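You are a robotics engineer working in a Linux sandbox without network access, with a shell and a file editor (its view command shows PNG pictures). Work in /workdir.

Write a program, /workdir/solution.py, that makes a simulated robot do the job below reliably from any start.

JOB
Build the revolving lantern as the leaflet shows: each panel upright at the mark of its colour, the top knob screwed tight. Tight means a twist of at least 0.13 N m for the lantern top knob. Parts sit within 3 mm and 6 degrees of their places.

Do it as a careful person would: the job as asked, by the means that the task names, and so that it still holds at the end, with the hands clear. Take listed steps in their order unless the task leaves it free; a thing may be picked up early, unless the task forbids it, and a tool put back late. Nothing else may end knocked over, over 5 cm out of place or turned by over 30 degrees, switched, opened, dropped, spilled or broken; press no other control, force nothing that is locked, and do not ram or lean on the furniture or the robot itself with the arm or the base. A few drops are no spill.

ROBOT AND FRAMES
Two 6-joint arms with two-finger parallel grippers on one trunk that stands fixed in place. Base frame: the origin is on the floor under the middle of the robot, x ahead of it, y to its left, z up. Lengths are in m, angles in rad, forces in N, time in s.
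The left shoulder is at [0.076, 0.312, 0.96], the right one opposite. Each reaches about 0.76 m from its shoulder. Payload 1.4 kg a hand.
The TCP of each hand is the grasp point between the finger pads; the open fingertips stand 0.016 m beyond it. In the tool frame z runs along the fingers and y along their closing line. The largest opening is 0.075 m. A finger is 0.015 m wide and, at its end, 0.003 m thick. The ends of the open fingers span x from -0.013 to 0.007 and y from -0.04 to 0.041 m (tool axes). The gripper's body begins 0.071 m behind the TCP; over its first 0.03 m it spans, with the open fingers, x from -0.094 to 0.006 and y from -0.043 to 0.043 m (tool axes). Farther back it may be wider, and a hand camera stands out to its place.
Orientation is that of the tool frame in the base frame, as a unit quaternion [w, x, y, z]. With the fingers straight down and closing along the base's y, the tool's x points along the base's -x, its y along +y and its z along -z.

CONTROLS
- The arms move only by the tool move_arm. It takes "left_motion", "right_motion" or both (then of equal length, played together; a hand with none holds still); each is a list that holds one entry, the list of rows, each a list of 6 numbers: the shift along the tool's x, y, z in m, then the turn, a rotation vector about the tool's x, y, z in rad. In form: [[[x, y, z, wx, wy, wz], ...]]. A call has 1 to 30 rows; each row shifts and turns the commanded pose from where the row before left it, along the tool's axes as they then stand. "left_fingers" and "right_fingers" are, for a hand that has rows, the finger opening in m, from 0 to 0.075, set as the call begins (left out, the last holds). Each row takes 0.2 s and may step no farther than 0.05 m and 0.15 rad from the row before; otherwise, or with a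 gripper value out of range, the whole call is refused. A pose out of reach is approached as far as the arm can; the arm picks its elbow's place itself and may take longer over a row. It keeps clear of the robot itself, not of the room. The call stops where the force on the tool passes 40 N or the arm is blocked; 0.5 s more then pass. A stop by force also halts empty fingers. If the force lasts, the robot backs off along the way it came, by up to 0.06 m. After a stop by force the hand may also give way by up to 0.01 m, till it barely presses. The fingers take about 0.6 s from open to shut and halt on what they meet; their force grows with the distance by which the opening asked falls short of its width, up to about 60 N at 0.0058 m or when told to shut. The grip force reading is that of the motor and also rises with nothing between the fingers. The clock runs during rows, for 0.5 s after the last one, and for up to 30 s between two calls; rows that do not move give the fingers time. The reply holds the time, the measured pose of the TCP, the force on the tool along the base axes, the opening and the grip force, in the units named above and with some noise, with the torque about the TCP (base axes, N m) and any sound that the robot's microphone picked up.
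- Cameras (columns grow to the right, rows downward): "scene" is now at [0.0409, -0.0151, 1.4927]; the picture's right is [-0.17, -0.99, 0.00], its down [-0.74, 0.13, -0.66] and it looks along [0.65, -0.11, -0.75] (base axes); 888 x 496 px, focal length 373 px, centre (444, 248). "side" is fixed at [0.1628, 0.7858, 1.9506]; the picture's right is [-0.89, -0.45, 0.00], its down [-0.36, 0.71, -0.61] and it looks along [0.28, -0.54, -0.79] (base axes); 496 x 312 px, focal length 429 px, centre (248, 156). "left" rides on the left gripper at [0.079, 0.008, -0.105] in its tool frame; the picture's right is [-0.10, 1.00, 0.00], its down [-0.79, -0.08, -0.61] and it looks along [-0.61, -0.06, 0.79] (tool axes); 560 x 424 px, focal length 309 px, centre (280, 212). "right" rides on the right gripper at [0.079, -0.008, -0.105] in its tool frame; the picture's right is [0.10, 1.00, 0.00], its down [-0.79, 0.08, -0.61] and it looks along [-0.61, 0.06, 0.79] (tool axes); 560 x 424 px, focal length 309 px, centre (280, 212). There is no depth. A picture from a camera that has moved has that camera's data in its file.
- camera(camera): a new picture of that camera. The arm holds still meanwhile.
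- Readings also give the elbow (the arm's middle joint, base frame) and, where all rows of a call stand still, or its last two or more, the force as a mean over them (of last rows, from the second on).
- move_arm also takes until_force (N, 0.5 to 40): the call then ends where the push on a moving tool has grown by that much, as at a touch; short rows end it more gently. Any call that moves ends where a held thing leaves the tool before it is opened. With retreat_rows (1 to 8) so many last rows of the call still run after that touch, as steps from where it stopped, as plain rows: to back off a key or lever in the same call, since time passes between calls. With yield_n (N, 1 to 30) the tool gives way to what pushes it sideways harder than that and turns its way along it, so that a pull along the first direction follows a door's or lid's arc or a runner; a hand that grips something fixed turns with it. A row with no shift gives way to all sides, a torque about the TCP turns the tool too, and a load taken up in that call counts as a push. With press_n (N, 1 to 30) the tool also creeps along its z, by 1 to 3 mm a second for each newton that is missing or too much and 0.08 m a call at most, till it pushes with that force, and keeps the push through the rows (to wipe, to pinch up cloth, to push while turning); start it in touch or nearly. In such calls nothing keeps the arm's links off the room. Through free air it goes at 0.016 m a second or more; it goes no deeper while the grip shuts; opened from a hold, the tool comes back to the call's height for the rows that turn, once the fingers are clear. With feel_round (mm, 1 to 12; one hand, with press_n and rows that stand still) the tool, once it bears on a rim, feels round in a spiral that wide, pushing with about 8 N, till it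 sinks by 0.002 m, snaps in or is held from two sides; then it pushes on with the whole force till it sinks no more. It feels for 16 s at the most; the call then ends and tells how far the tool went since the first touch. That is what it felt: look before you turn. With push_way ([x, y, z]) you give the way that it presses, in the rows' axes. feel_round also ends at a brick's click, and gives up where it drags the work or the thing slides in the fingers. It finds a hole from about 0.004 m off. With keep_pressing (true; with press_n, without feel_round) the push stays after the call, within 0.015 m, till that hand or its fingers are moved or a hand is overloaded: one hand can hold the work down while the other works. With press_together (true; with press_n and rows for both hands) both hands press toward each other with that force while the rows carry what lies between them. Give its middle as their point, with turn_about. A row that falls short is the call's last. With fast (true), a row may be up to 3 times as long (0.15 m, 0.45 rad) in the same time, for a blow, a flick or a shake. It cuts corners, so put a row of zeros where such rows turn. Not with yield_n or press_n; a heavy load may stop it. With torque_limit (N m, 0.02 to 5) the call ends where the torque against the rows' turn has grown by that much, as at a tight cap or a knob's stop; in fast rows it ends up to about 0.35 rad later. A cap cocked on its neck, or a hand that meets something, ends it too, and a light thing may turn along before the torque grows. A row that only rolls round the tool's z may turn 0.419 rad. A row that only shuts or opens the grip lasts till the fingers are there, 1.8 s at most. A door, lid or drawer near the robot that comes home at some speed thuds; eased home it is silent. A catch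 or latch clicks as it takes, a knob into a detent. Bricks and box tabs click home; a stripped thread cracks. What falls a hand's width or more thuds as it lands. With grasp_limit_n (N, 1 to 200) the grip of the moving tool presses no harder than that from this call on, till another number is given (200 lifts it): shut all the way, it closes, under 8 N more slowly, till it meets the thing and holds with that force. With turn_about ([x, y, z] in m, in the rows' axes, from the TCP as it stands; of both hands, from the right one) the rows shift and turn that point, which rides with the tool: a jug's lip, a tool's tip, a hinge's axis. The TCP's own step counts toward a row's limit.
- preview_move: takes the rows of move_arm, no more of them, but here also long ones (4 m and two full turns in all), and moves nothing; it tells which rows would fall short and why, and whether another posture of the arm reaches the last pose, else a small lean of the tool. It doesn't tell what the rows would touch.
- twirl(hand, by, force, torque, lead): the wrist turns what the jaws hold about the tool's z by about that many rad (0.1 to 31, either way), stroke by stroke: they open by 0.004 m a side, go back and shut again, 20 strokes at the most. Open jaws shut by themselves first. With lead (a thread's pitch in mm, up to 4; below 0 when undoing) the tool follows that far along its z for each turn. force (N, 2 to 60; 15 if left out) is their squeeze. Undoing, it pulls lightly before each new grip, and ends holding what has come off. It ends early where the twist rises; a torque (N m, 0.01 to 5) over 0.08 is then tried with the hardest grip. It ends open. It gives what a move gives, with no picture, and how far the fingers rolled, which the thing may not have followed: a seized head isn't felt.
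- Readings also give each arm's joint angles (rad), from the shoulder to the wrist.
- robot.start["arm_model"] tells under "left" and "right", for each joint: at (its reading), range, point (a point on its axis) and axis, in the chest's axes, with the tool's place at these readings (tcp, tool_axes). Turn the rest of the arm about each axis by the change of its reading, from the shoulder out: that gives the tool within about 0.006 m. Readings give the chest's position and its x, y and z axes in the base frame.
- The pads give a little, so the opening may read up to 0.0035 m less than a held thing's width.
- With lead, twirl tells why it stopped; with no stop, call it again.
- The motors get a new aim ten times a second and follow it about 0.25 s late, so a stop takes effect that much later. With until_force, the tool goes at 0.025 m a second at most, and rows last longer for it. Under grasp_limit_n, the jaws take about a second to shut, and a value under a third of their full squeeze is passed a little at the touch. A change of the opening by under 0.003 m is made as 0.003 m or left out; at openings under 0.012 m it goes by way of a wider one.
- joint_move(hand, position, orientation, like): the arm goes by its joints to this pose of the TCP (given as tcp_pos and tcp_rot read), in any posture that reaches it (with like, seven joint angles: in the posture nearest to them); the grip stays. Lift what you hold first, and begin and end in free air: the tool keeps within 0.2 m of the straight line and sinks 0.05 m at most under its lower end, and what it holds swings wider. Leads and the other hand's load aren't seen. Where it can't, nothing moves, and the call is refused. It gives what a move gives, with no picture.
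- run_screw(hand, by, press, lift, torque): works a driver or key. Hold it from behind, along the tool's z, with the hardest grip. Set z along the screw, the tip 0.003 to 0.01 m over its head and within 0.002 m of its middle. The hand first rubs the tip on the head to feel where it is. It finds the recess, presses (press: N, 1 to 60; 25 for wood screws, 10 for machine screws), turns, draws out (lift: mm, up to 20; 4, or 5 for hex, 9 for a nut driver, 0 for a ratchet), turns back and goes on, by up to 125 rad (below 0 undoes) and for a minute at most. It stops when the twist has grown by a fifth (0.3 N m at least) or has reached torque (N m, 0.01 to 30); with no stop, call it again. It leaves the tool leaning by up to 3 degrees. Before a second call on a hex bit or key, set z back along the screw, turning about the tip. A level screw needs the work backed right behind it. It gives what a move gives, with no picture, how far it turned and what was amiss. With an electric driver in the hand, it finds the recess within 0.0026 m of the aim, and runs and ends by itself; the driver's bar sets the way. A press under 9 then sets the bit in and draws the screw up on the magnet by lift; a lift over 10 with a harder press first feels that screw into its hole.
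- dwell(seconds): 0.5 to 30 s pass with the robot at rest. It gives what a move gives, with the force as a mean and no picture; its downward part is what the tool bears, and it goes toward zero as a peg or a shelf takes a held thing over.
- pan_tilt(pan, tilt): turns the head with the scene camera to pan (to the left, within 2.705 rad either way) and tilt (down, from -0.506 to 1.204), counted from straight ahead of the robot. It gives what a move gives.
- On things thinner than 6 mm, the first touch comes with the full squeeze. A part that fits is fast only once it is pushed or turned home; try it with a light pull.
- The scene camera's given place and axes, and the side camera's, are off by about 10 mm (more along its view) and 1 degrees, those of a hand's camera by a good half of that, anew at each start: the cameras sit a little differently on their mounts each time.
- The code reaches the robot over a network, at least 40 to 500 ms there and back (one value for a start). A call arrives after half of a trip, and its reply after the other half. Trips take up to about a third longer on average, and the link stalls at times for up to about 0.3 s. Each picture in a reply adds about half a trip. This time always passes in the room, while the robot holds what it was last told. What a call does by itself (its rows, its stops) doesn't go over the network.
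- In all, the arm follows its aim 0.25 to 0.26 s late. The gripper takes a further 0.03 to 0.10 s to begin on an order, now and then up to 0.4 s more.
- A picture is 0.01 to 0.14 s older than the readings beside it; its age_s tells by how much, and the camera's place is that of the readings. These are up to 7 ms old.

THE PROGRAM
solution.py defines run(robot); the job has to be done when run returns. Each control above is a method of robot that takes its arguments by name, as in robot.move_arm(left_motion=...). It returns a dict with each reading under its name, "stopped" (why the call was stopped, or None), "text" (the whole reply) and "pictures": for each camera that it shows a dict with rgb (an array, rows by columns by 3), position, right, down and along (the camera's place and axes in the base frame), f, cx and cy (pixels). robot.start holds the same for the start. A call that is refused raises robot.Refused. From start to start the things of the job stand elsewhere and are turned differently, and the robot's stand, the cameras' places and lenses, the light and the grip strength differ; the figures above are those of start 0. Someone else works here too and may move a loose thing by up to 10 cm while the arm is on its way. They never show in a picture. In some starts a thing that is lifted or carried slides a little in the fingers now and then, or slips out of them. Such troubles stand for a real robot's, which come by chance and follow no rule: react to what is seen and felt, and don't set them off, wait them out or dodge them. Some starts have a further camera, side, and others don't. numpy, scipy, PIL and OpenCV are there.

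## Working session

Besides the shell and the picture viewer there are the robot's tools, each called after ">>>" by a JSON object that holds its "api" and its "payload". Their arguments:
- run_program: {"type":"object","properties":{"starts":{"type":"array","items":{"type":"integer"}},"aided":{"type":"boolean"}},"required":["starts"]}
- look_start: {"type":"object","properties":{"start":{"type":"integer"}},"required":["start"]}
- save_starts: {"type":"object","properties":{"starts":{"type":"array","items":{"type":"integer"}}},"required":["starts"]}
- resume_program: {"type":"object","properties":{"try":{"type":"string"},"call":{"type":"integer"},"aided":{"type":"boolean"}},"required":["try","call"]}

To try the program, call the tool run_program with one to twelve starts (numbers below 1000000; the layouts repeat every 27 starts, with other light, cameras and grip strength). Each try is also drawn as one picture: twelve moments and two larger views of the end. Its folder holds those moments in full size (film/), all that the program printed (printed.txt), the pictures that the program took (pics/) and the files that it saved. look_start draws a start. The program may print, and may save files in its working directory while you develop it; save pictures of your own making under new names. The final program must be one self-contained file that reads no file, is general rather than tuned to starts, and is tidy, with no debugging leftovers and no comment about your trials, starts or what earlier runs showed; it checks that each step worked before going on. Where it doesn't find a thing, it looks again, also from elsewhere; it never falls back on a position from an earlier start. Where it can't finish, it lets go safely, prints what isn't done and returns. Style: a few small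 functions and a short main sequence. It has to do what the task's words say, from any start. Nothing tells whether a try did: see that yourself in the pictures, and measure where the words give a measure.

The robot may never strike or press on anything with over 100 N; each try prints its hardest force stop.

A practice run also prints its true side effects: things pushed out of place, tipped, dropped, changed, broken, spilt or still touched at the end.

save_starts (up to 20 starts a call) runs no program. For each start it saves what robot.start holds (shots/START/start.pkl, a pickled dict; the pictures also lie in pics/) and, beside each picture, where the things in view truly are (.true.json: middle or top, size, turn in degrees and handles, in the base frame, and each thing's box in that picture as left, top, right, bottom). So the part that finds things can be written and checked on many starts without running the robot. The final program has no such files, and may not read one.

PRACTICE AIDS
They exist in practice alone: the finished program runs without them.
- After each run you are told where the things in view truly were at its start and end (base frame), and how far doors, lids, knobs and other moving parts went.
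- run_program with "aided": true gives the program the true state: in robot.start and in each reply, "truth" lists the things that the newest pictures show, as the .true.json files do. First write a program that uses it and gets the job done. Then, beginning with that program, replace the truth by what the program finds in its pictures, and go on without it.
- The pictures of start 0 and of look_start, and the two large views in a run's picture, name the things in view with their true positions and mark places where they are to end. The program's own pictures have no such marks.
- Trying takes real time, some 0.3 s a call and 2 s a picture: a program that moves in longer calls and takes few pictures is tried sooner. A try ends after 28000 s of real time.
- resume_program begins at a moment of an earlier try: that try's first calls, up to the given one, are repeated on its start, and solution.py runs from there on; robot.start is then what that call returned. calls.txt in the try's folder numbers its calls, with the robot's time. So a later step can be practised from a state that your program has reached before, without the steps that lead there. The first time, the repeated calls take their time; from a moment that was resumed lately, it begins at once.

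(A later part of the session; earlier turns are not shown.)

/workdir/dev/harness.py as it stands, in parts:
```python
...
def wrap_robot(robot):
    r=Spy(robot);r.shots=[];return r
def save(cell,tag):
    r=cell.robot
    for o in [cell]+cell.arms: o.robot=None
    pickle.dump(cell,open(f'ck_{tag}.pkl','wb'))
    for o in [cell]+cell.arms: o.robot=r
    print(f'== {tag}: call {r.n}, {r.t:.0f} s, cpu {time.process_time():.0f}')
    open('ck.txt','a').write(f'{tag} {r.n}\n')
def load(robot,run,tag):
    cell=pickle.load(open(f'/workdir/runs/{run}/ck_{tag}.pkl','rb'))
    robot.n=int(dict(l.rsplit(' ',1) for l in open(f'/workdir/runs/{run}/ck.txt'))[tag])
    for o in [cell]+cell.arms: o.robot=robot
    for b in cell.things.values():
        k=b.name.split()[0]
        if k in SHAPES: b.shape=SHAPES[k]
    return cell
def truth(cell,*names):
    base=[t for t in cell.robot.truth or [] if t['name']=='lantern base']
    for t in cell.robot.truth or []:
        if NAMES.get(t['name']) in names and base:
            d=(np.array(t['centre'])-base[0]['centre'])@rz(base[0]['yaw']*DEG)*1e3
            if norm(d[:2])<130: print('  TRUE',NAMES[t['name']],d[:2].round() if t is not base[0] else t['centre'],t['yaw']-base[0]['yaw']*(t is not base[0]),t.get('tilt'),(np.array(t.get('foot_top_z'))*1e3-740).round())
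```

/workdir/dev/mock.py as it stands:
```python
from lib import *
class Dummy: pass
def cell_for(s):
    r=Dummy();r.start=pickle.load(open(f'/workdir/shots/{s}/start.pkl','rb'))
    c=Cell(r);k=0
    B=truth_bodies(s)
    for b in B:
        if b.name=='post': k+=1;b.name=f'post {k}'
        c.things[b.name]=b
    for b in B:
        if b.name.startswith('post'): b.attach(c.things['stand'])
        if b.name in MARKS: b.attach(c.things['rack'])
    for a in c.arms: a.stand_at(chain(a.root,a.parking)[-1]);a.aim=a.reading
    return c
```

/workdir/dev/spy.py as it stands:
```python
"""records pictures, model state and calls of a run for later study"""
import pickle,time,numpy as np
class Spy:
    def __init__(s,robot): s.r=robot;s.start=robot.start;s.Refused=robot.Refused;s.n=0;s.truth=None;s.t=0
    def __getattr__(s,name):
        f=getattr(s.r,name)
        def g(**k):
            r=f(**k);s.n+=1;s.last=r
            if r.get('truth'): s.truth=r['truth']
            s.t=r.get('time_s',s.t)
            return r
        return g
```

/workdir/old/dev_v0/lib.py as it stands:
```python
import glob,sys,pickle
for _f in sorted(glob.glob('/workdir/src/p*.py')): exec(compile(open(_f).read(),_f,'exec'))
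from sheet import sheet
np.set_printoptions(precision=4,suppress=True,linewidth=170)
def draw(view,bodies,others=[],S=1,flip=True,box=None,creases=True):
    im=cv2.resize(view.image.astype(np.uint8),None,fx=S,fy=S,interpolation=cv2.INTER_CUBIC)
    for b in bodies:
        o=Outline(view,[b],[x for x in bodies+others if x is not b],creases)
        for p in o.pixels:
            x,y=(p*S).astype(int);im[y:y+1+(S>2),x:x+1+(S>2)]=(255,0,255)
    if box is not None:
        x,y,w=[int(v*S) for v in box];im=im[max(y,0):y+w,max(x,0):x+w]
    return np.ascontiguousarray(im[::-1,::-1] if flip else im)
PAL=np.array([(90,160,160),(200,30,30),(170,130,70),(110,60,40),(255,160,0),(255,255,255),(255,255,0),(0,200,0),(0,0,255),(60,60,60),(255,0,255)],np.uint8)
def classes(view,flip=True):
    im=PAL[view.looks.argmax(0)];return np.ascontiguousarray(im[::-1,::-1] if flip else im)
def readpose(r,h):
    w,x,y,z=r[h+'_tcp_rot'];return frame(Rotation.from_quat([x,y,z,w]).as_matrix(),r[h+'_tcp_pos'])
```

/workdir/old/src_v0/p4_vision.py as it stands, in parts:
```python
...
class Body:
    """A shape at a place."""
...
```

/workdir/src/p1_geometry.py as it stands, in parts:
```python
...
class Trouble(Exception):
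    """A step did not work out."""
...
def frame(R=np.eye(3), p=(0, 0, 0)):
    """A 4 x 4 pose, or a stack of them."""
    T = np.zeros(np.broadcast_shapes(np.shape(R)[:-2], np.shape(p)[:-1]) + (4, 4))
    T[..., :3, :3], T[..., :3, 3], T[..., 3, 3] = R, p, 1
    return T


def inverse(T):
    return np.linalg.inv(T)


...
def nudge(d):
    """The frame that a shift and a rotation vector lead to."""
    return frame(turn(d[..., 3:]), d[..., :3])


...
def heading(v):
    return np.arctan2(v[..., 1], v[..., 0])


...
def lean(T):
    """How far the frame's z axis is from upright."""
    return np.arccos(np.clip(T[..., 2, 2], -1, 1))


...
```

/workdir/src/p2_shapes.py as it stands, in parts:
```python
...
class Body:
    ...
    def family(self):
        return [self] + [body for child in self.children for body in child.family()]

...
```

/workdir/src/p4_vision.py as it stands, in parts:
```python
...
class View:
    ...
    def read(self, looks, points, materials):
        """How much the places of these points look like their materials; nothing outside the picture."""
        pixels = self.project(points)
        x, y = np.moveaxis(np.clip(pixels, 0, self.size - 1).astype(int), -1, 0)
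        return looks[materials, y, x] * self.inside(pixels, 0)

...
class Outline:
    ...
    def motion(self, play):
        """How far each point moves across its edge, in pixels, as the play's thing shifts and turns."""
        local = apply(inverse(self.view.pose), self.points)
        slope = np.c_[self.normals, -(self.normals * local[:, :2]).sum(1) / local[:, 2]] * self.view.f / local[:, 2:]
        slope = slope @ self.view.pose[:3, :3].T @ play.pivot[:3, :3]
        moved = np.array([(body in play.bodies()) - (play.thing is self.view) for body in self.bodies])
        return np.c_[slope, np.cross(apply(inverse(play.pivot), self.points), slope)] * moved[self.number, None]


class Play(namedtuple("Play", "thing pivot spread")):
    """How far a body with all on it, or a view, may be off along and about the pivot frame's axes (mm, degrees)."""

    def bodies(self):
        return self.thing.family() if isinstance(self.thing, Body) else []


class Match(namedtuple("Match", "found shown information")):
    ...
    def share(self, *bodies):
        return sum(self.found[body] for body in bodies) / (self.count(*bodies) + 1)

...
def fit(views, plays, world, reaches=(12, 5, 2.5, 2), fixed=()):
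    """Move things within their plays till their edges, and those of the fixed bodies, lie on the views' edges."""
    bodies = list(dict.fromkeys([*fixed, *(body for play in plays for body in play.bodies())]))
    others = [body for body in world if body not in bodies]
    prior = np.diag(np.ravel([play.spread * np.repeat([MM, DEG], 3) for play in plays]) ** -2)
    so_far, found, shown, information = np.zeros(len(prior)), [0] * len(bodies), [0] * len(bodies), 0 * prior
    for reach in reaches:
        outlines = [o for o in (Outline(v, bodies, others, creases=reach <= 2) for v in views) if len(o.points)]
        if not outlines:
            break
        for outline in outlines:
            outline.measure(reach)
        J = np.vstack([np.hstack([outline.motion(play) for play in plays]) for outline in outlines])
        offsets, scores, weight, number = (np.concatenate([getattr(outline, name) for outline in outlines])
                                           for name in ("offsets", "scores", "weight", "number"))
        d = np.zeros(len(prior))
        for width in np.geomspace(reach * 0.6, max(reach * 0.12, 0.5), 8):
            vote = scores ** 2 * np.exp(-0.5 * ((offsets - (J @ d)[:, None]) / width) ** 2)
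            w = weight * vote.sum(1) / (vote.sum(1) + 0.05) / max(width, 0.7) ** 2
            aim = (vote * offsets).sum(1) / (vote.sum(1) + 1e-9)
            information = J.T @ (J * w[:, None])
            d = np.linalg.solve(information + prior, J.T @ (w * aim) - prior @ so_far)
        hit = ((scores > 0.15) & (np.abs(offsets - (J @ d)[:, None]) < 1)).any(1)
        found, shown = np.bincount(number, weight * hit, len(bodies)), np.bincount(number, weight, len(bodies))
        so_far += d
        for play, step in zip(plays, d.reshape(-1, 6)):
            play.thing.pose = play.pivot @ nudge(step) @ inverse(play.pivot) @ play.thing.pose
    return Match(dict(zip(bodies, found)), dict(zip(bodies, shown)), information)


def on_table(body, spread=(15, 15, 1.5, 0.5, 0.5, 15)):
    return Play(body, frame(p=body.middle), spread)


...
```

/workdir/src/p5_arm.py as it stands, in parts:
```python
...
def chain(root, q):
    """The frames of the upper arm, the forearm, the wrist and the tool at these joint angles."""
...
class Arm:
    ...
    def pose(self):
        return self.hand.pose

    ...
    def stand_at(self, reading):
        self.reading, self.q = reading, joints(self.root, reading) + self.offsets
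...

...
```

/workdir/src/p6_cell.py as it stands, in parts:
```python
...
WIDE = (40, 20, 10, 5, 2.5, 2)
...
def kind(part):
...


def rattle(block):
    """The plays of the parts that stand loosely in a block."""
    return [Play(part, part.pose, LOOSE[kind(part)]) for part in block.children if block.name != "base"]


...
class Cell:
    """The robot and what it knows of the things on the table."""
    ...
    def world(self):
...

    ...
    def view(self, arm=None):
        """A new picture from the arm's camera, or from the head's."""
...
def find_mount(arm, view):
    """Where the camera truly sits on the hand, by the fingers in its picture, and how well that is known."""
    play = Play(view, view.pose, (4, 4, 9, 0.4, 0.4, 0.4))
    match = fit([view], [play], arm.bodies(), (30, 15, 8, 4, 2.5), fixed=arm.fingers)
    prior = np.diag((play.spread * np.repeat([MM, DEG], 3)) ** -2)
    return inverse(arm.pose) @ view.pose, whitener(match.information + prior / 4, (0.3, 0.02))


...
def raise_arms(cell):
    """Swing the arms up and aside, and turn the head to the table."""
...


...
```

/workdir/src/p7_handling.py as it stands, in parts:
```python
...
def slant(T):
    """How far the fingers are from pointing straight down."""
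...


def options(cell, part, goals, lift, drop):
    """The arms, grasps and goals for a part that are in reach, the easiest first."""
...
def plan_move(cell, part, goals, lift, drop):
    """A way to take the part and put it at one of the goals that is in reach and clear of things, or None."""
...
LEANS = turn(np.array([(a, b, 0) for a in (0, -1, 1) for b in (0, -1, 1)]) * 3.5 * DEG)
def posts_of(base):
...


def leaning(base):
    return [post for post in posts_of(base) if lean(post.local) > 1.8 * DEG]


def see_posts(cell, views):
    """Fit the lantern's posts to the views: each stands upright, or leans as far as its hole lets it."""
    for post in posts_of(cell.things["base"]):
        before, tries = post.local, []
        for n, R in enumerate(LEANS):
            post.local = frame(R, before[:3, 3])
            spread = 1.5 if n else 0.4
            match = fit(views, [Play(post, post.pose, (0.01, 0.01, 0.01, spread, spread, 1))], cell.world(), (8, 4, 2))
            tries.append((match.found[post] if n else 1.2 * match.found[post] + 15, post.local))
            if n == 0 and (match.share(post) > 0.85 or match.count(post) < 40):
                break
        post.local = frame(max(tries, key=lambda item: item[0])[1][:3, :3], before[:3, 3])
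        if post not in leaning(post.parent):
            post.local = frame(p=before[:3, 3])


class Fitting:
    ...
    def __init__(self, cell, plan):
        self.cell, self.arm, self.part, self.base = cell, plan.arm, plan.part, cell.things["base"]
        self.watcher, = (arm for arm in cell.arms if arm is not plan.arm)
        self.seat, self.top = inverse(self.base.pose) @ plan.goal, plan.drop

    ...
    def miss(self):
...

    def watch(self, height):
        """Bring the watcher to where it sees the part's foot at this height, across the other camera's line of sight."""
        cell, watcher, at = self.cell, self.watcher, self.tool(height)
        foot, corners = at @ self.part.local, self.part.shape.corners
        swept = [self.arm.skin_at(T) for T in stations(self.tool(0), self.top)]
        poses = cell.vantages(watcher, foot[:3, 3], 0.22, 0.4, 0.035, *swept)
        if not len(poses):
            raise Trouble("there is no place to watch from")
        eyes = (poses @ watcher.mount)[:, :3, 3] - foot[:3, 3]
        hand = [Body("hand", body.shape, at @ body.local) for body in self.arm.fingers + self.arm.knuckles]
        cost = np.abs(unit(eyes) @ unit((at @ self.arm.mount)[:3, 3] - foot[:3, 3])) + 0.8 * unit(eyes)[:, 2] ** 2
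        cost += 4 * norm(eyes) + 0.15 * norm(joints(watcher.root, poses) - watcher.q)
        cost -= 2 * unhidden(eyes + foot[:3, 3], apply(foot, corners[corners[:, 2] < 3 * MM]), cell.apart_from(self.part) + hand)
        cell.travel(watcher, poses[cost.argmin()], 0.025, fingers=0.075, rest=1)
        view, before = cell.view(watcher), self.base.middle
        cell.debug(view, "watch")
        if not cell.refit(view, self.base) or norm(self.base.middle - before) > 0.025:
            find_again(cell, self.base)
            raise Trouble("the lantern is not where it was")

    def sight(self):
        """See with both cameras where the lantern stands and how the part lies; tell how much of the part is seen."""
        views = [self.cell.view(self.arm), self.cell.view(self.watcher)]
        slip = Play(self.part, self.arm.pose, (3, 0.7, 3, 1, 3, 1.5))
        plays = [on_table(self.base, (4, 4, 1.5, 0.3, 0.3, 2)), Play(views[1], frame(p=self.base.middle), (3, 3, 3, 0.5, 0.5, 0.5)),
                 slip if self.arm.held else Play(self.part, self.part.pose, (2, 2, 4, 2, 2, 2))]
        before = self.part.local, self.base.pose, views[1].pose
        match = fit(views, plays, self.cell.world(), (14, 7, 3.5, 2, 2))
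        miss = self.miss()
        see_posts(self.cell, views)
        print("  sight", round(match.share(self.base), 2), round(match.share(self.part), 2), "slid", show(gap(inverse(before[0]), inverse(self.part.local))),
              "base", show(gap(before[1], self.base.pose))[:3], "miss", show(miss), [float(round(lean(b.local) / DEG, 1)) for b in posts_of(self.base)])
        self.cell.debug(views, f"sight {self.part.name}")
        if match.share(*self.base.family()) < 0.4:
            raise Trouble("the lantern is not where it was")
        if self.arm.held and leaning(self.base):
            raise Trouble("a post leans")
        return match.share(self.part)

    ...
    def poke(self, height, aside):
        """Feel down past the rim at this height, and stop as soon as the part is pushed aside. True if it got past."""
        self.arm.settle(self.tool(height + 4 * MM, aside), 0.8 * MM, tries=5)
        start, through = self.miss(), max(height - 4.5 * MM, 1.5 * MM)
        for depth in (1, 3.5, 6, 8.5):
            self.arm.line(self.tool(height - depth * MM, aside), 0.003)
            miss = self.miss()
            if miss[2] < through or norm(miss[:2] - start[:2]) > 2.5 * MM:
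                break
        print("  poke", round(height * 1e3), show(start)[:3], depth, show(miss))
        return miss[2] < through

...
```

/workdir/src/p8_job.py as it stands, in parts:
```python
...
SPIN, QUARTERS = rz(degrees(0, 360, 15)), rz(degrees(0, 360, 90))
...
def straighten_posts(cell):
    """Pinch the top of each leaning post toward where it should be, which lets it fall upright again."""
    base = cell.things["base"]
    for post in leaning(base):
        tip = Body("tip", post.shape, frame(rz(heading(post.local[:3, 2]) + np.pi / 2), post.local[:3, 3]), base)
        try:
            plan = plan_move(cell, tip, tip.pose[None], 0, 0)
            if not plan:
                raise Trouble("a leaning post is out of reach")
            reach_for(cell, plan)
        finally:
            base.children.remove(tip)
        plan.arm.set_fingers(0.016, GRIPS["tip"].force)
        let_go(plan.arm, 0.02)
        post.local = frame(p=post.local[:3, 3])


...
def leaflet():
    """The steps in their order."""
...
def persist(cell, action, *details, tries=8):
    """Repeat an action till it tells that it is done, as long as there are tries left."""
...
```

```bash
cd /workdir; cut -c1-210 runs/024_start30/printed.txt | head -130; tail -12 runs/024_start30/views.txt
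```

```text
calibration 6.4 [array([-1.7, -0.3,  0.3, -3.8, -1.1, -0.1]), array([-3.7,  0.6,  0.7,  3.1,  1.4,  2.4])] [0.5671 0.0851 0.74  ] 148.60133595134408
head [ -1.7  -0.4 -32.1   0.    1.    3.1]
 inspect stand left True 0.92 [-3.8  4.2 -4.4  1.6  0.2 -0.2]
 inspect rack right True 0.9 [ 5.6 -6.8 -5.4 -0.1 -1.2  0.9]
 inspect roof left True 0.99 [-1.7  1.2 -2.2  0.3  0.1  0.3]
 inspect drum right True 0.8 [ 3.2  1.2 -4.3 -0.1  0.1  2.7]
 inspect light left True 0.95 [-2.6  1.2 -4.6  0.4 -0.3 -6.6]
 inspect knob right True 0.71 [ -13.8   -1.9   12.9 -124.3   -6.  -124.5]
head [20.3 24.5 14.2  1.5 -1.3 -0.4]
edge 0.31200000000000006
== survey: call 51, 169 s, cpu 36
 [base 0.90/189 1] [stand 0.80/211 2] [rack 0.75/260 3] [roof 0.98/120 1] [drum 0.90/37 3] [light 0.79/12 1] [knob 0.86/10 4]
shift base by base [ 86.7 217.1   0.    0.    0.   26.4] 0.045
 reach base left tilt 35 change [-1.5  0.4  0.8 -0.3 -0.3  0. ] 0.9
 inspect base right True 0.88 [  8.   -6.7  -0.8  -0.3  -0.5 -13.4]
 reach light left tilt 0 change [ 1.4 -1.  -1.   0.1 -0.1 -2.6] 0.86
  sight 0.93 0.71 slid [0.9 0.2 2.1 0.1 0.5 0.1] base [-3.5  5.2  2.6] miss [ 8.2 -0.  26.8 -0.5 -0.8  0.4] []
  sight 0.9 0.72 slid [-0.3 -0.   0.5  0.7  0.5  0.2] base [0.1 1.2 0.1] miss [ 0.8 -2.1 12.9 -0.2 -0.7  0.3] []
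  sight 0.89 0.8 slid [ 0.3  0.1 -0.5 -0.3 -0.7  0. ] base [-0.5 -0.7 -0. ] miss [-0.2  1.4  9.4  0.5  0.5 -0.1] []
  poke 4 [0.4 0.3 8.7] 8.5 [ 0.7  0.4  1.8  0.1 -0.2  0.1]
  poke 4 [-0.4  0.1  8.6] 8.5 [-0.8  0.   2.5 -0.2  0.   0.1]
  sight 0.89 0.79 slid [-0.  -0.   0.1  0.   0.1  0.1] base [-0.   0.   0.2] miss [ 0.1  0.6 10.8 -0.  -0.1  0.3] []
  poke 4 [ 0.  -0.   8.6] 8.5 [ 0.1  0.   1.8 -0.1  0.1 -0.2]
  poke 4 [0.4 0.7 7.4] 8.5 [-0.3  0.3  1.6 -0.1  0.  -0.3]
  sight 0.89 0.78 slid [ 0.  -0.   0.  -0.1 -0.1  0. ] base [ 0.1 -0.4 -0.1] miss [ 0.6  0.7 10.2  0.1  0.1 -0.1] []
  poke 4 [-0.4  0.3  7.6] 8.5 [-0.4 -0.3  1.9 -0.1  0.2  0.1]
  poke 4 [ 1.2 -0.5  7.8] 8.5 [ 0.6 -0.9  2.2 -0.1  0.2  0.2]
  sight 0.89 0.76 slid [ 0.1  0.  -0.2 -0.1  0.   0.1] base [-0.4 -0.2 -0. ] miss [ 1.   0.8 11.2  0.1 -0.   0.1] []
  poke 4 [-0.8  1.1  7.8] 8.5 [-0.6  0.3  1.6 -0.3  0.2 -0.1]
  poke 4 [ 0.1 -0.9  7.1] 8.5 [-1.4  0.1  1.5 -0.   0.  -0.1]
  down [-1.4  0.1  1.5 -0.   0.  -0.1]
  sight 0.92 0.91 slid [-0.1 -0.3  3.4  0.3  0.1 -0.3] base [0.3 0.  0.5] miss [-0.3  0.3 -1.6  0.  -0.3  0.3] []
  TRUE base [0.376, -0.025, 0.83] 165.0 0 [  0. 180.]
  TRUE light [ -0. -26.] 5.0 0 [18. 49.]
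== light: call 153, 326 s, cpu 42
 [base 0.87/231 3] [stand 0.78/211 2] [rack 0.76/260 3] [roof 0.98/120 1] [drum 0.89/37 2] [knob 0.85/10 3]
shift base by base [-7.2 13.1 -2.7 -0.5  0.2 13.3] 0.01
 reach base right tilt 15 change [-0.8  2.5  3.7 -0.6 -0.6 -0.2] 0.87
 inspect base right True 0.85 [ 0.  -2.1 -0.6 -0.2 -0.1 -2.7]
 reach drum right tilt 35 change [ 3.3 -3.3 -1.  -0.5  0.2 -1. ] 0.86
  sight 0.88 0.86 slid [-0.5 -0.   0.5  0.   0.2  0.2] base [ 0.4 -2.9 -0.7] miss [ -1.2  -3.2 136.9   0.2  -0.5   0.3] []
  sight 0.87 0.88 slid [-0.  -0.   0.1  0.3  0.   0.5] base [ 1.2  0.3 -0.8] miss [ -0.9  -0.3 126.9  -0.2  -0.1   0.5] []
  sight 0.93 0.79 slid [ 0.1  0.  -0.3 -0.1 -0.2 -0.3] base [ 1.4  1.  -0.7] miss [ 0.3  2.2 72.8 -0.2 -0.1  0. ] []
  sight 0.93 0.81 slid [ 0.   0.  -0.   0.1 -0.1  0.1] base [-0.7 -0.1  0.3] miss [-0.2 -0.1 68.7 -0.3  0.1  0.1] []
  poke 64 [-0.6  0.9 68.9] 8.5 [-0.   1.9 57.9  0.3 -0.1  0.2]
  sight 0.93 0.83 slid [-0.   0.   0.1  0.2  0.   0.1] base [ 0.4 -0.1 -0.2] miss [ 0.3 -0.5 40.2  0.1  0.3  0.5] []
  down [ 0.   1.7 -1.5  0.4  0.3  0.2]
  sight 0.91 0.85 slid [ 0.7  0.1  1.7 -0.1  0.1  0.5] base [ 0.2 -0.3  1.4] miss [ 0.7  0.1 -1.7 -0.1  0.1 -0.5] []
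  TRUE base [0.375, -0.046, 0.83] 175.0 0 [  0. 180.]
  TRUE drum [-1. -1.] -214.0 0 [ 62. 130.]
== drum: call 214, 418 s, cpu 48
 [base 0.87/202 2] [stand 0.79/211 2] [rack 0.75/260 3] [roof 0.98/120 1] [knob 0.85/10 3]
 reach post 1 left tilt 25 change [-2.7  5.2 -0.6  0.5 -0.8 -0.7] 0.91
  sight 0.92 0.95 slid [-1.4  0.3 -0.3 -1.1  0.6 -1.2] base [-9.1  9.4  3. ] miss [ 9.3  7.9 30.5 -0.  -0.  -1.6] []
  sight 0.91 0.95 slid [ 0.3 -0.  -0.3 -0.  -0.1  0.1] base [-1.  -1.5 -0.1] miss [-1.4  1.  18.4 -0.   0.2 -0. ] []
  poke 11 [ 0.5 -0.3 15.5] 6 [-0.1 -0.3  5.   0.1 -0.1  0. ]
  down [-0.1 -0.2 -1.1 -0.  -0.  -0. ]
  sight 0.93 0.93 slid [ -0.7 112.    0.5   0.   -0.  -90. ] base [0.7 1.1 0.3] miss [-0.7 -0.  -0.5  0.1  0.3 -0. ] [0.0]
  TRUE base [0.375, -0.046, 0.83] 175.0 0 [  0. 180.]
  TRUE post [56. 55.] -269.0 0 [ 10. 158.]
== post 1: call 246, 473 s, cpu 53
 [base 0.83/220 6] [stand 0.80/177 5] [rack 0.75/260 3] [roof 0.98/120 1] [knob 0.84/10 4]
 reach post 2 left tilt 35 change [ 1.6 -0.  -0.4 -0.1 -0.8  0.4] 0.9
  sight 0.81 0.93 slid [ 0.2  0.2  0.5  0.  -0.3 -0.2] base [-9.7 -0.8  0.9] miss [ 2.2 15.8 30.8  0.7 -0.2 -0.8] [0.0]
  sight 0.86 0.91 slid [ 0.   0.  -0.  -0.2  0.1 -0.2] base [-1.2  5.2  4.7] miss [ 2.9  0.1 13.1  0.1 -0.5 -0.1] [0.0]
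  sight 0.47 0.67 slid [ 0.3  0.  -0.2 -0.   0.5  0. ] base [1.4 1.  0.5] miss [ 2.  -2.3 17.6 -0.5 -0.1 -0.2] [0.0]
Trying again: the lantern is not where it was.
 [base 0.82/223 7] [stand 0.84/141 5] [rack 0.76/260 3] [roof 0.98/120 1] [knob 0.85/10 4]
  sight 0.78 0.89 slid [-0.2  0.   0.1 -0.2 -0.8 -0.2] base [-12.9  -1.8   0.7] miss [ 1.8 19.7 32.7  1.1 -0.2 -0.7] [0.0]
  sight 0.43 0.73 slid [-0.1 -0.   0.1  0.   0.3  0. ] base [3. 7. 5.] miss [ 7.2 -3.3 15.7 -0.2 -0.2 -0.2] [0.0]
Trying again: the lantern is not where it was.
 [base 0.84/223 7] [stand 0.83/141 5] [rack 0.75/260 3] [roof 0.98/120 1] [knob 0.85/10 4]
  sight 0.73 0.92 slid [ 0.   0.  -0.  -0.3 -0.1 -0.3] base [-7.6 -0.9  1.2] miss [ 1.6 13.3 31.5  0.6 -0.1 -0.9] [0.0]
  sight 0.85 0.94 slid [ 0.5  0.1 -0.4 -0.2 -0.2 -0.3] base [-0.9  5.2  4.1] miss [ 7.   0.1 13.2  0.1 -0.3  0. ] [0.0]
  sight 0.89 0.94 slid [-0.2  0.   0.1 -0.   0.1 -0. ] base [2.3 1.9 0.7] miss [ 1.9 -2.5 17.8 -0.1  0.1 -0.1] [0.0]
  sight 0.87 0.94 slid [ 0.2  0.  -0.2 -0.1  0.1 -0.1] base [-0.8  0.2 -0.8] miss [-1.   0.  18.3 -0.1 -0.1  0.3] [0.0]
  poke 11 [ 0.3 -0.5 15.7] 6 [ 0.7 -0.9  5.8 -0.2 -0.1 -0. ]
  down [ 0.3 -0.8  1.3 -0.3  0.  -0.1]
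  sight 0.89 0.95 slid [-112.3   -0.2    2.5   -0.     0.   -90. ] base [-0.3  0.7  0.9] miss [-0.3 -0.2 -2.5  0.1  0.   0.1] [0.0, 0.0]
  TRUE base [0.375, -0.046, 0.83] 175.0 0 [  0. 180.]
  TRUE post [-55.  56.] -269.0 0 [ 10. 158.]
  TRUE post [56. 55.] -269.0 0 [ 10. 158.]
== post 2: call 317, 599 s, cpu 67
 [base 0.80/266 7] [stand 0.84/141 5] [rack 0.76/260 3] [roof 0.98/120 1] [knob 0.85/10 3]
 reach post 3 left tilt 20 change [ 2.5 -1.   0.2  0.  -0.3  0.9] 0.88
  sight 0.8 0.88 slid [-2.8  0.3 -4.3 -0.8  2.1 -1.3] base [-5.8  3.7  2.6] miss [ 9.5  7.6 23.4 -2.  -0.3 -0.9] [0.0, 0.0]
  sight 0.81 0.81 slid [-0.   0.1  0.6 -0.3 -0.2 -1. ] base [1.  0.2 0.1] miss [-0.3  0.2 19.3  0.1  0.2 -0.9] [0.0, 0.0]
  poke 11 [ 0.5 -0.2 14.2] 6 [-0.6  0.4  6.1  0.1  0.1  0.1]
  down [-0.7  0.5 -1.3  0.3  0.   0.2]
  sight 0.8 0.86 slid [  -0.3 -112.3    1.3   -0.    -0.   -90. ] base [ 0.2  1.  -0.1] miss [-0.3 -0.3 -1.3 -0.1  0.3  0.9] [0.0, 0.0, 0.0]
  TRUE base [0.375, -0.046, 0.83] 175.0 0 [  0. 180.]
  TRUE post [-56. -56.] -268.0 0 [ 10. 158.]
  TRUE post [-55.  56.] -269.0 0 [ 10. 158.]
  TRUE post [56. 55.] -269.0 0 [ 10. 158.]
== post 3: call 350, 658 s, cpu 75
 [base 0.83/303 5] [stand 0.87/104 4] [rack 0.76/260 3] [roof 0.98/120 1] [knob 0.85/10 3]
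 reach post 4 left tilt 15 change [ 1.8 -0.8 -0.3  0.1 -0.1  0.3] 0.9
  sight 0.94 0.87 slid [-0.2  0.2  1.9  0.2  0.   0.1] base [-7.2  7.2  1.6] miss [10.4 10.  33.8  0.5 -1.   0.2] [0.0, 0.0, 0.0]
  sight 0.95 0.88 slid [-0.2 -0.1  0.  -0.   0.1  0.1] base [-0.8 -0.8  1.3] miss [-0.4 -0.6 17.1 -0.4  0.2  0.2] [0.0, 0.0, 0.0]
  poke 11 [ 0.2 -0.3 16.1] 6 [ 0.1  0.5  4.5 -0.2 -0.1  0.1]
  down [ 0.6  0.4 -0.8 -0.2 -0.1 -0. ]
  sight 0.94 0.84 slid [112.1   2.7   0.7   0.   -0.  -90. ] base [ 1.6  1.4 -0.3] miss [ 0.1  2.7 -0.7  1.3 -0.2  0. ] [0.0, 0.0, 0.0, 0.0]
  TRUE base [0.375, -0.046, 0.83] 175.0 0 [  0. 180.]
  TRUE post [ 56. -56.] -270.0 0 [ 10. 158.]
  TRUE post [-56. -56.] -268.0 0 [ 10. 158.]
  TRUE post [-55.  56.] -269.0 0 [ 10. 158.]
  TRUE post [56. 55.] -269.0 0 [ 10. 158.]
== post 4: call 380, 714 s, cpu 86
 [base 0.80/330 4] [stand 0.95/66 4] [rack 0.76/260 3] [roof 0.98/120 1] [knob 0.85/10 3]
 reach green right tilt 35 change [-3.4 -3.8  2.1  4.5 -1.  -1.4] 0.87
  sight 0.94 0.79 slid [-0.4 -0.5  2.8 -4.   0.6  3.6] base [ 1.9 -1.9 -3.2] miss [ -1.8  10.1 160.9   4.9   1.1   0.2] [0.0, 0.0, 0.0, 0.0]
  sight 0.95 0.88 slid [ 1.2  0.6 -0.6 -0.3 -0.3 -0.8] base [-0.2  0.3  0.6] miss [  1.3  -0.9 142.2  -0.6   0.   -0.8] [0.0, 0.0, 0.0, 0.0]
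  poke 134 [  0.4   0.2 138.3] 6 [  0.3   0.8 127.3   0.    0.    0. ]
  sight 0.94 0.88 slid [-0.1 -0.  -0.1 -0.1 -0.2  0.1] base [ 1.3 -1.6 -0.5] miss [ -0.6   0.7 126.8   0.2   0.1   0.2] [0.0, 0.0, 0.0, 0.0]
  poke 120 [  0.4  -0.2 124. ] 6 [  0.8   0.7 113.    0.2   0.   -0.1]
  sight 0.96 0.91 slid [ 0.1 -0.  -0.4 -0.1 -0.  -0. ] base [0.4 0.4 0.3] miss [-0.5  0.  94.8  0.   0.3 -0.2] [0.0, 0.0, 0.0, 0.0]
  down [ 0.4 -0.9  0.  -0.   0.4  0. ]
  sight 0.95 0.87 slid [ 1.3 -1.4  1.1 -0.7 -0.3  0.1] base [ 0.8 -2.7  0.8] miss [-1.   1.2 -0.4  0.7  0.3 -0.1] [0.0, 0.0, 0.0, 0.0]
  TRUE base [0.375, -0.046, 0.83] 175.0 0 [  0. 180.]
  TRUE green [-1. 55.] -180.0 0 [ 24. 143.]
== green: call 432, 798 s, cpu 95
 [base 0.82/366 3] [stand 0.94/66 4] [rack 0.78/209 8] [roof 0.98/120 1] [knob 0.85/10 3]
 reach yellow right tilt 35 change [ 1.8  0.6 -0.2  2.2 -0.1 -1.2] 0.92
  sight 0.78 0.7 slid [-0.  -0.9 -0.7  3.3 -0.4 -0.7] base [ 0.9 -7.2 -3.1] miss [  4.9  -7.4 161.   -3.3  -0.5  -0.2] [0.0, 0.0, 0.0, 0.0]
  sight 0.8 0.72 slid [ 0.7  1.   0.  -0.9  0.1 -1. ] base [ 0.7 -0.1  0.6] miss [ -1.3  -0.5 141.3   0.7  -0.1  -0.3] [0.0, 0.0, 0.0, 0.0]
  poke 134 [  0.2   0.2 139.2] 6 [ -0.3   0.2 128.6  -0.1  -0.   -0. ]
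  sight 0.85 0.71 slid [-0.3  0.  -0.4 -0.   0.  -0. ] base [ 1.5 -1.2  0. ] miss [  0.7   0.6 124.8   0.1  -0.2   0. ] [0.0, 0.0, 0.0, 0.0]
  poke 120 [ -0.2   0.3 122.8] 6 [ -0.5   0.9 114.   -0.    0.   -0.1]
  sight 0.79 0.64 slid [-0.6 -0.9  0.8  0.8  0.7  1. ] base [ 1.1  0.7 -0.2] miss [-1.3 -1.1 93.9  0.1  0.7  1.2] [0.0, 0.0, 0.0, 0.0]
  down [-0.4 -2.7  0.1 -0.4  0.3  0. ]
136 sight blue call 498
137 sight blue call 498
138 sight blue call 502
139 sight blue call 502
140 sight blue call 505
141 sight blue call 505
142 sight blue call 512
143 sight blue call 512
144 look over call 516
145 look over call 517
146 look over call 518
147 look over call 519
```

```bash
cd /workdir; python3 - <<'E'
s=open('src/p4_vision.py').read()
s=s.replace('''(body in play.bodies()) - (play.thing is self.view)''','''(body in play.bodies()) - (self.view in play.things)''')
s=s.replace('''class Play(namedtuple("Play", "thing pivot spread")):
    """How far a body with all on it, or a view, may be off along and about the pivot frame's axes (mm, degrees)."""

    def bodies(self):
        return self.thing.family() if isinstance(self.thing, Body) else []
''','''class Play(namedtuple("Play", "things pivot spread")):
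    """How far some bodies or views may be off together, along and about the pivot frame's axes (mm, degrees)."""

    def bodies(self):
        return [body for thing in self.things if isinstance(thing, Body) for body in thing.family()]
''')
s=s.replace('''            play.thing.pose = play.pivot @ nudge(step) @ inverse(play.pivot) @ play.thing.pose
''','''            for thing in play.things:
                thing.pose = play.pivot @ nudge(step) @ inverse(play.pivot) @ thing.pose
''')
s=s.replace("return Play(body, frame(p=body.middle), spread)","return Play([body], frame(p=body.middle), spread)")
s=s.replace("as the play's thing shifts and turns","as the play's things shift and turn")
open('src/p4_vision.py','w').write(s)
s=open('src/p6_cell.py').read()
s=s.replace("Play(part, ","Play([part], ").replace("Play(view, ","Play([view], ")
open('src/p6_cell.py','w').write(s)
s=open('src/p7_handling.py').read()
s=s.replace("Play(post, ","Play([post], ")
i=s.index("        views = [self.cell.view(self.arm), self.cell.view(self.watcher)]");j=s.index("        miss = self.miss()\n        see_posts")
s=s[:i]+'''        views, middle = [self.cell.view(self.arm), self.cell.view(self.watcher)], frame(p=self.base.middle)
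        views[1].pose = self.watching
        before = self.part.local, self.base.pose, views[1].pose
        for reaches in (14, 7, 3.5, 2, 2), WIDE:
            slip = Play([self.part], self.arm.pose, (3, 1, 3, 2, 3, 2))
            plays = [Play([self.base, views[1]], middle, (6, 6, 3, 0.5, 0.5, 1)), on_table(self.base, (2, 2, 0.5, 0.2, 0.2, 1.5)),
                     slip if self.arm.held else Play([self.part], self.part.pose, (2, 2, 4, 2, 2, 2))]
            match = fit(views, plays, self.cell.world(), reaches)
            if min(match.share(self.base), match.share(self.part)) > 0.6:
                break
        self.watching = views[1].pose
'''+s[j:]
s=s.replace('''            raise Trouble("the lantern is not where it was")

    def sight''','''            raise Trouble("the lantern is not where it was")
        self.watching = view.pose

    def sight''')
s=s.replace("self.seat, self.top = inverse(self.base.pose) @ plan.goal, plan.drop","self.seat, self.top, self.watching = inverse(self.base.pose) @ plan.goal, plan.drop, None")
s=s.replace("max(height - 4.5 * MM, 1.5 * MM)","max(height - 4.5 * MM, 2.6 * MM)")
s=s.replace("lean(post.local) > 1.8 * DEG","lean(post.local) > 2.2 * DEG")
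open('src/p7_handling.py','w').write(s)
s=open('src/p8_job.py').read()
s=s.replace('''        tip = Body("tip", post.shape, frame(rz(heading(post.local[:3, 2]) + np.pi / 2), post.local[:3, 3]), base)
''','''        R = max(QUARTERS, key=lambda R: R[:, 1] @ post.local[:3, 2])
        across = R[:, 0] * (R[:, 0] @ post.local[:3, 2]) * 0.144
        tip = Body("tip", post.shape, frame(R, post.local[:3, 3] + across), base)
''')
open('src/p8_job.py','w').write(s)
E
cat > /tmp/t9.py <<'E'
import sys;sys.path.insert(0,'/workdir/dev')
from mock import *
c=pickle.load(open('/workdir/runs/024_start30/ck_yellow.pkl','rb'))
base=c.things['base']
for a in c.arms: a.stand_at(chain(a.root,a.parking)[-1])
c.arms[1].held=True
for post in posts_of(base):
    p=post.local[:3,3];row=[]
    for L in LEANS[1:]:
        post.local=frame(L,p)
        R=max(QUARTERS,key=lambda R:R[:,1]@post.local[:3,2]);across=R[:,0]*(R[:,0]@post.local[:3,2])*.144
        tip=Body('tip',post.shape,frame(R,p+across),base)
        plan=plan_move(c,tip,tip.pose[None],0,0);row.append((len(options(c,tip,tip.pose[None],0,0)),plan and round(slant(plan.goal@plan.grasp)/DEG)))
        base.children.remove(tip)
    post.local=frame(p=p);print(post.middle,row)
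E
python3 /tmp/t9.py
```

```text
[ 0.3127 -0.104   0.8232] [(13, 30), (13, 30), (13, 30), (13, 30), (13, 30), (13, 30), (13, 30), (14, 25)]
[ 0.4236 -0.1195  0.8233] [(9, 40), (9, 40), (10, 35), (9, 40), (10, 35), (10, 35), (10, 40), (10, 40)]
[ 0.4391 -0.0086  0.824 ] [(21, 45), (21, 45), (13, 25), (21, 40), (13, 25), (13, 25), (13, 25), (21, 45)]
[0.3282 0.0069 0.8238] [(22, 25), (22, 25), (16, 10), (21, 25), (16, 20), (16, 10), (15, 20), (23, 25)]
```

```bash
cd /workdir; cat > dev/go.py <<'E'
"""dev only: run the steps from a checkpoint on"""
from harness import *
def go(robot,run=None,tag=None,until=None,tries=6):
    robot=wrap_robot(robot)
    if run: c=load(robot,run,tag)
    else:
        c=Cell(robot);raise_arms(c)
        if not persist(c,survey,tries=3): print('FAILED survey');return
        save(c,'survey')
    steps=list(leaflet());names=[s.name for s in steps]
    for step in steps[names.index(tag)+1 if tag in names else 0:]:
        ok=persist(c,try_step,step,tries=tries)
        truth(c,'base',*([kind(c.things[step.name]),step.name] if step.name not in ('post 1','post 2','post 3') else []))
        if not ok: print('FAILED',step.name);return
        save(c,step.name)
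        if step.name==until: break
    return c
E
cat > solution.py <<'E'
import sys;sys.path.insert(0,'/workdir/dev')
from go import *
def run(robot):
    go(robot,'024_start30','yellow')
E
```

```text
(no output)
```

>>> {"api": "resume_program", "payload": {"try": "024_start30", "call": 483, "aided": true}}

```text
start 30: the program ran to its end; ended at 1207 s after 181 calls; force stops 0; side effects: none; picture: runs/025_start30/film.png
truly, at the start (base frame, m): lantern base middle [0.559, 0.107, 0.83], turned 151.0 degrees; battery tea light middle [0.47, 0.451, 0.755], turned 83.0 degrees; paper fish drum middle [0.653, -0.161, 0.774], turned -27.0 degrees; grooved post middle [0.372, 0.404, 0.824], turned -89.0 degrees; grooved post middle [0.373, 0.356, 0.824], turned -89.0 degrees; grooved post middle [0.373, 0.308, 0.824], turned -89.0 degrees; grooved post middle [0.374, 0.26, 0.824], turned -89.0 degrees; carp panel middle [0.523, -0.261, 0.805], turned -72.0 degrees; moon panel middle [0.38, -0.306, 0.805], turned -72.0 degrees; lotus panel middle [0.472, -0.277, 0.805], turned -72.0 degrees; boat panel middle [0.428, -0.291, 0.805], turned -72.0 degrees; lantern roof middle [0.594, 0.34, 0.752], turned 90.0 degrees; lantern top knob middle [0.522, -0.072, 0.753], turned -172.0 degrees; post block middle [0.373, 0.332, 0.752], turned -89.0 degrees; slotted block middle [0.45, -0.284, 0.753], turned -72.0 degrees
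truly, at the end (base frame, m): lantern base middle [0.375, -0.046, 0.83], turned 175.0 degrees; battery tea light middle [0.377, -0.02, 0.773], turned -180.0 degrees; paper fish drum middle [0.376, -0.045, 0.836], turned -39.0 degrees; grooved post middle [0.325, 0.015, 0.824], turned -95.0 degrees; grooved post middle [0.436, 0.005, 0.824], turned -96.0 degrees; grooved post middle [0.425, -0.107, 0.824], turned -94.0 degrees; grooved post middle [0.314, -0.096, 0.824], turned -94.0 degrees; carp panel middle [0.38, 0.01, 0.823], turned -5.0 degrees; moon panel middle [0.319, -0.041, 0.823], turned 84.0 degrees; lotus panel middle [0.369, -0.101, 0.823], turned -6.0 degrees; boat panel middle [0.43, -0.051, 0.823], turned 85.0 degrees; lantern roof middle [0.375, -0.045, 0.896], turned 85.0 degrees; lantern top knob middle [0.522, -0.072, 0.753], turned -172.0 degrees; slotted block middle [0.451, -0.284, 0.753], turned -73.0 degrees; post block middle [0.373, 0.332, 0.752], turned -89.0 degrees
] miss [  2.2  -2.7 140.9  -0.2   0.1  -0.9] [0.0, 0.0, 3.5, 0.0]
Trying again: a post leans.
 [base 0.73/371 3] [stand 0.94/66 4] [rack 0.83/73 12] [roof 0.98/120 1] [knob 0.62/2 1]
 reach tip left tilt 15 change [-2.3  1.2 -0.6  0.2 -0.4  0.1] 0.73
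  sight 0.69 0.82 slid [-2.7 -0.2 -2.5  0.2  0.6  0.4] base [ 3.2 -2.1  0.6] miss [  3.5   0.7 153.5   0.2   0.9   0.9] [0.0, 0.0, 0.0, 0.0]
  sight 0.65 0.85 slid [ 1.3  0.4 -0.6 -0.1 -0.4 -0.6] base [-0.3  0.9  0.5] miss [  2.   -1.2 140.    0.1  -0.   -0.5] [0.0, 0.0, 0.0, 0.0]
  sight 0.66 0.85 slid [-0.1 -0.1 -0.   0.   0.   0.1] base [-0.3 -0.3  0.1] miss [  0.7   0.7 141.9   0.1  -0.2   0. ] [0.0, 0.0, 0.0, 0.0]
  poke 134 [  0.8   0.4 138. ] 6 [  0.2   0.4 127.9   0.2   0.1   0. ]
  sight 0.56 0.85 slid [ 0.1  0.2  0.  -0.  -0.1 -0.2] base [ 1.3 -0.1  0.5] miss [ -0.6   0.4 125.9   0.    0.2  -0.2] [0.0, 0.0, 0.0, 0.0]
  poke 120 [ -0.3  -1.3 124.1] 6 [  0.4  -0.7 112.2   0.   -0.1   0.2]
  sight 0.66 0.89 slid [ 0.6  0.1 -0.7 -0.2 -0.1 -0.2] base [ 0.2 -0.  -0.6] miss [-0.4 -0.3 92.3 -0.  -0.1 -0. ] [0.0, 0.0, 0.0, 0.0]
  down [-0.6 -1.4  1.3 -0.7  0.3 -0.1]
  sight 0.83 0.9 slid [ 0.9 -0.2  1.7 -0.2 -0.1 -0.1] base [ 0.5 -1.8  0.1] miss [-0.8  0.1 -0.4  0.2  0.1  0.1] [0.0, 0.0, 0.0, 0.0]
  TRUE base [0.375, -0.046, 0.83] 175.0 0 [  0. 180.]
  TRUE red [ -1. -57.] -181.0 0 [ 24. 143.]
== red: call 619, 1124 s, cpu 45
 [base 0.72/397 5] [stand 0.94/66 4] [rack 0.83/73 12] [roof 0.98/120 1] [knob 0.65/2 1]
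 reach roof left tilt 25 change [-1.  -0.1  0.6 -0.3 -0.4  0. ] 0.95
  sight 0.88 0.9 slid [ 1.  -0.4  0.4 -2.8 -0.1 -5.6] base [-3.8  4.2  2.6] miss [-6.5  5.6 47.6  1.4  0.8 -7.2] [0.0, 0.0, 0.0, 0.0]
  sight 0.93 0.91 slid [-0.   0.   0.1 -0.1 -0.  -0. ] base [1.5 3.  0. ] miss [ 0.3  3.8 43.5  0.3 -0.2  0.4] [0.0, 0.0, 0.0, 0.0]
  sight 0.87 0.91 slid [ 0. -0. -0. -0. -0. -0.] base [ 0.8  0.5 -0.1] miss [ 0.6  0.3 42.6  0.1 -0.2  0.1] [0.0, 0.0, 0.0, 0.0]
  poke 36 [ 0.2 -0.5 39.2] 6 [-0.9  0.2 28.3  0.2  0.2 -0.1]
  sight 0.0 0.94 slid [ 0. -0.  0. -0. -0. -0.] base [-1.3 -0.6  0.3] miss [-1.2  0.1 20.2 -0.2  0.2  0.2] [0.0, 0.0, 0.0, 0.0]
  poke 15 [-1.2 -0.3 18.2] 6 [ 0.1 -1.3  8.9 -0.1 -0.  -0. ]
  down [ 0.3 -0.3  1.6 -0.1 -0.2  0.1]
  sight 0.68 0.98 slid [ 0.4 -0.1 -0.  -0.  -0.  -0.1] base [0.5 0.5 0.2] miss [ 0.3 -0.   1.7 -0.  -0.   0.1] [0.0, 0.0, 0.0, 0.0]
  TRUE base [0.375, -0.046, 0.83] 175.0 0 [  0. 180.]
  TRUE roof [ 0. -1.] -90.0 0 [144. 168.]
== roof: call 664, 1206 s, cpu 58
```

```bash
cd /workdir; cut -c1-200 runs/025_start30/printed.txt | head -22; grep -n "" runs/025_start30/views.txt | sed -n '18,32p' | cut -d: -f2 | tr '\n' ';'
```

```text
 [base 0.78/372 5] [stand 0.94/66 4] [rack 0.61/169 6] [roof 0.98/120 1] [knob 0.85/10 3]
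 reach blue right tilt 45 change [-1.8 -0.1  1.   0.3  0.   0.1] 0.91
  sight 0.74 0.82 slid [ 0.6 -1.2  1.5  5.8  0.2 -3.5] base [ 2.  -8.6 -3.4] miss [  5.  -16.7 162.8  -6.1  -0.7   1.4] [0.0, 0.0, 0.0, 0.0]
  sight 0.75 0.83 slid [ 2.1 -1.3 -8.5 -0.4 -0.3  0.2] base [ 1.6 -5.7 -3.5] miss [ -1.   -0.3 141.8   0.4  -0.6  -0.8] [0.0, 0.0, 0.0, 0.0]
  poke 134 [ -0.8   0.2 138.5] 6 [ -0.4  -0.8 127.   -0.2   0.1   0.4]
  sight 0.8 0.77 slid [-0.4  1.2  9.4  0.4  0.  -0.1] base [-1.4  7.3  4.3] miss [ -1.7  -1.1 128.2  -0.4   0.4   1.4] [0.0, 0.0, 0.0, 0.0]
  sight 0.81 0.81 slid [ -0.   -1.6 -12.8  -0.5  -0.3   0.2] base [  6.  -10.5  -5.6] miss [  2.5   4.3 122.7   0.8  -0.8  -0.7] [0.0, 0.0, 0.0, 0.0]
  sight 0.78 0.8 slid [-0.4 -0.1 -1.8  0.   0.4 -0.1] base [ 0.3 -3.5 -1.1] miss [  1.3  -0.8 124.9  -0.   -0.5  -0.8] [0.0, 0.0, 0.0, 0.0]
  poke 120 [ -0.4   0.4 123.2] 3.5 [  0.1  -0.1 114.9   0.1  -0.2   0. ]
  sight 0.78 0.71 slid [-1.3  1.  12.6 -0.5 -0.9  0.9] base [-4.8 13.9  6.9] miss [-1.7 -1.6 95.2  1.  -0.1  1.7] [0.0, 0.0, 0.0, 0.0]
  down [-0.5 -2.8  1.3 -0.3  0.   0.2]
  sight 0.78 0.95 slid [0.1 1.4 0.4 0.1 0.2 0.9] base [1.  2.5 1.2] miss [-0.5  0.1 -0.6 -0.2  0.1 -0.9] [0.0, 0.0, 0.0, 0.0]
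  TRUE base [0.375, -0.046, 0.83] 175.0 0 [  0. 180.]
  TRUE blue [-56.  -1.] -91.0 0 [ 24. 143.]
== blue: call 539, 972 s, cpu 20
 [base 0.77/366 4] [stand 0.94/66 4] [rack 0.62/120 7] [roof 0.98/120 1] [knob 0.67/2 1]
 reach red right tilt 30 change [ 1.2  0.1 -3.6 -2.  -0.2  0.5] 0.85
  sight 0.7 0.81 slid [-0.8 -0.3  0.3  5.6  0.3 -1.9] base [-0.3 -4.5 -0.2] miss [  2.3 -10.5 153.4  -5.2   0.4   0.6] [0.0, 0.0, 0.0, 0.0]
  sight 0.69 0.86 slid [ 1.8  0.6 -0.  -0.2 -0.5 -0.8] base [1.5 0.6 0.2] miss [  2.2  -2.7 140.9  -0.2   0.1  -0.9] [0.0, 0.0, 3.5, 0.0]
Trying again: a post leans.
 [base 0.73/371 3] [stand 0.94/66 4] [rack 0.83/73 12] [roof 0.98/120 1] [knob 0.62/2 1]
 reach tip left tilt 15 change [-2.3  1.2 -0.6  0.2 -0.4  0.1] 0.73
17 look over call 542;18 reach red call 544;19 watch call 552;20 sight red call 555;21 sight red call 555;22 sight red call 559;23 sight red call 559;24 look over call 563;25 reach tip call 565;26 watch call 573;27 sight red call 576;28 sight red call 576;29 sight red call 580;30 sight red call 580;31 sight red call 584;
```

View /workdir/runs/025_start30/film.png

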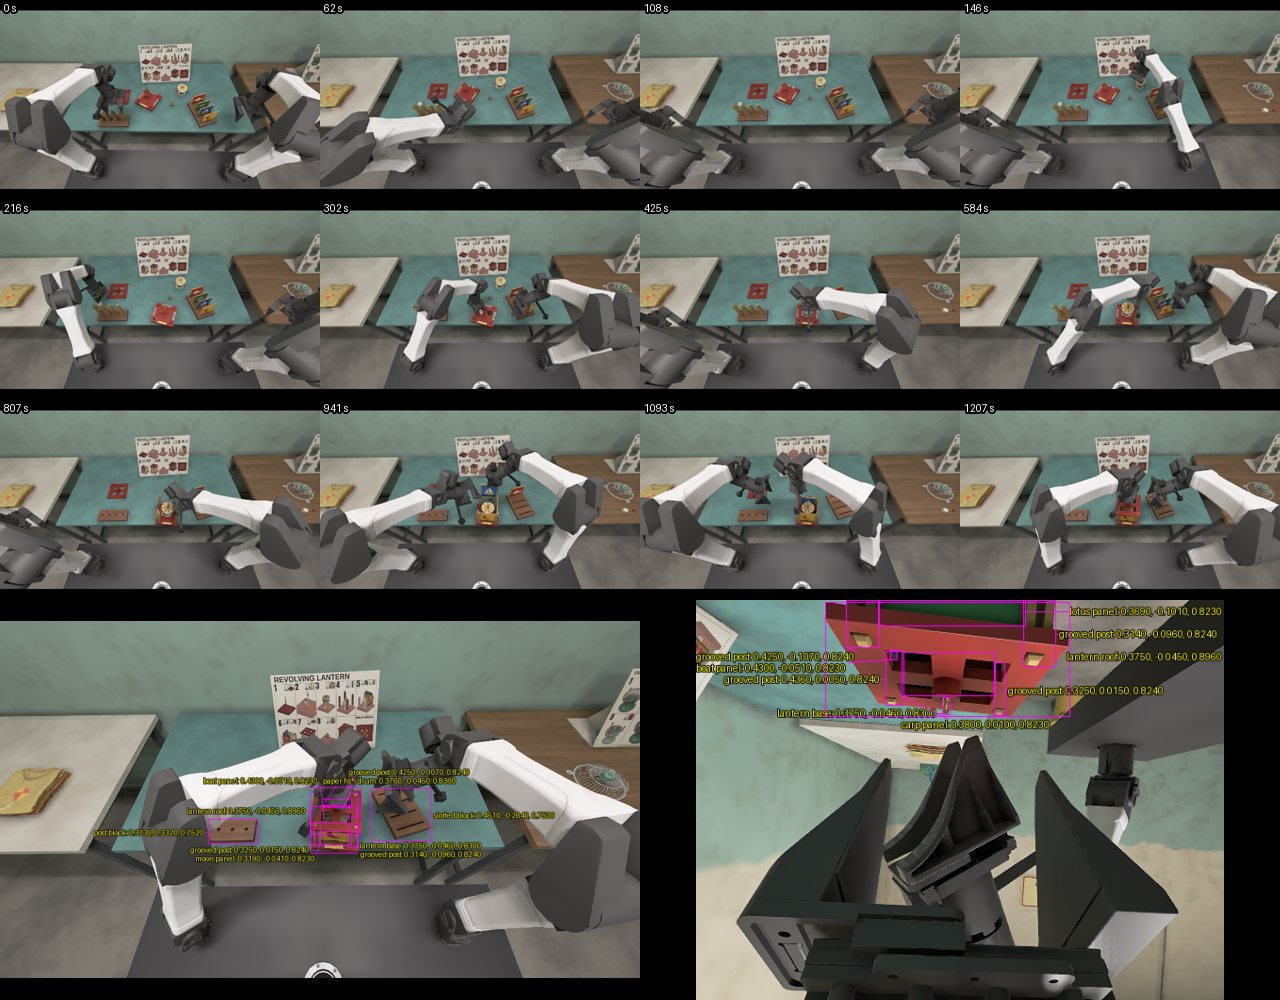

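```bash
cd /workdir; python3 dev/tile.py 25 - 7,9,22,8,10,23
```

```text
(no output)
```

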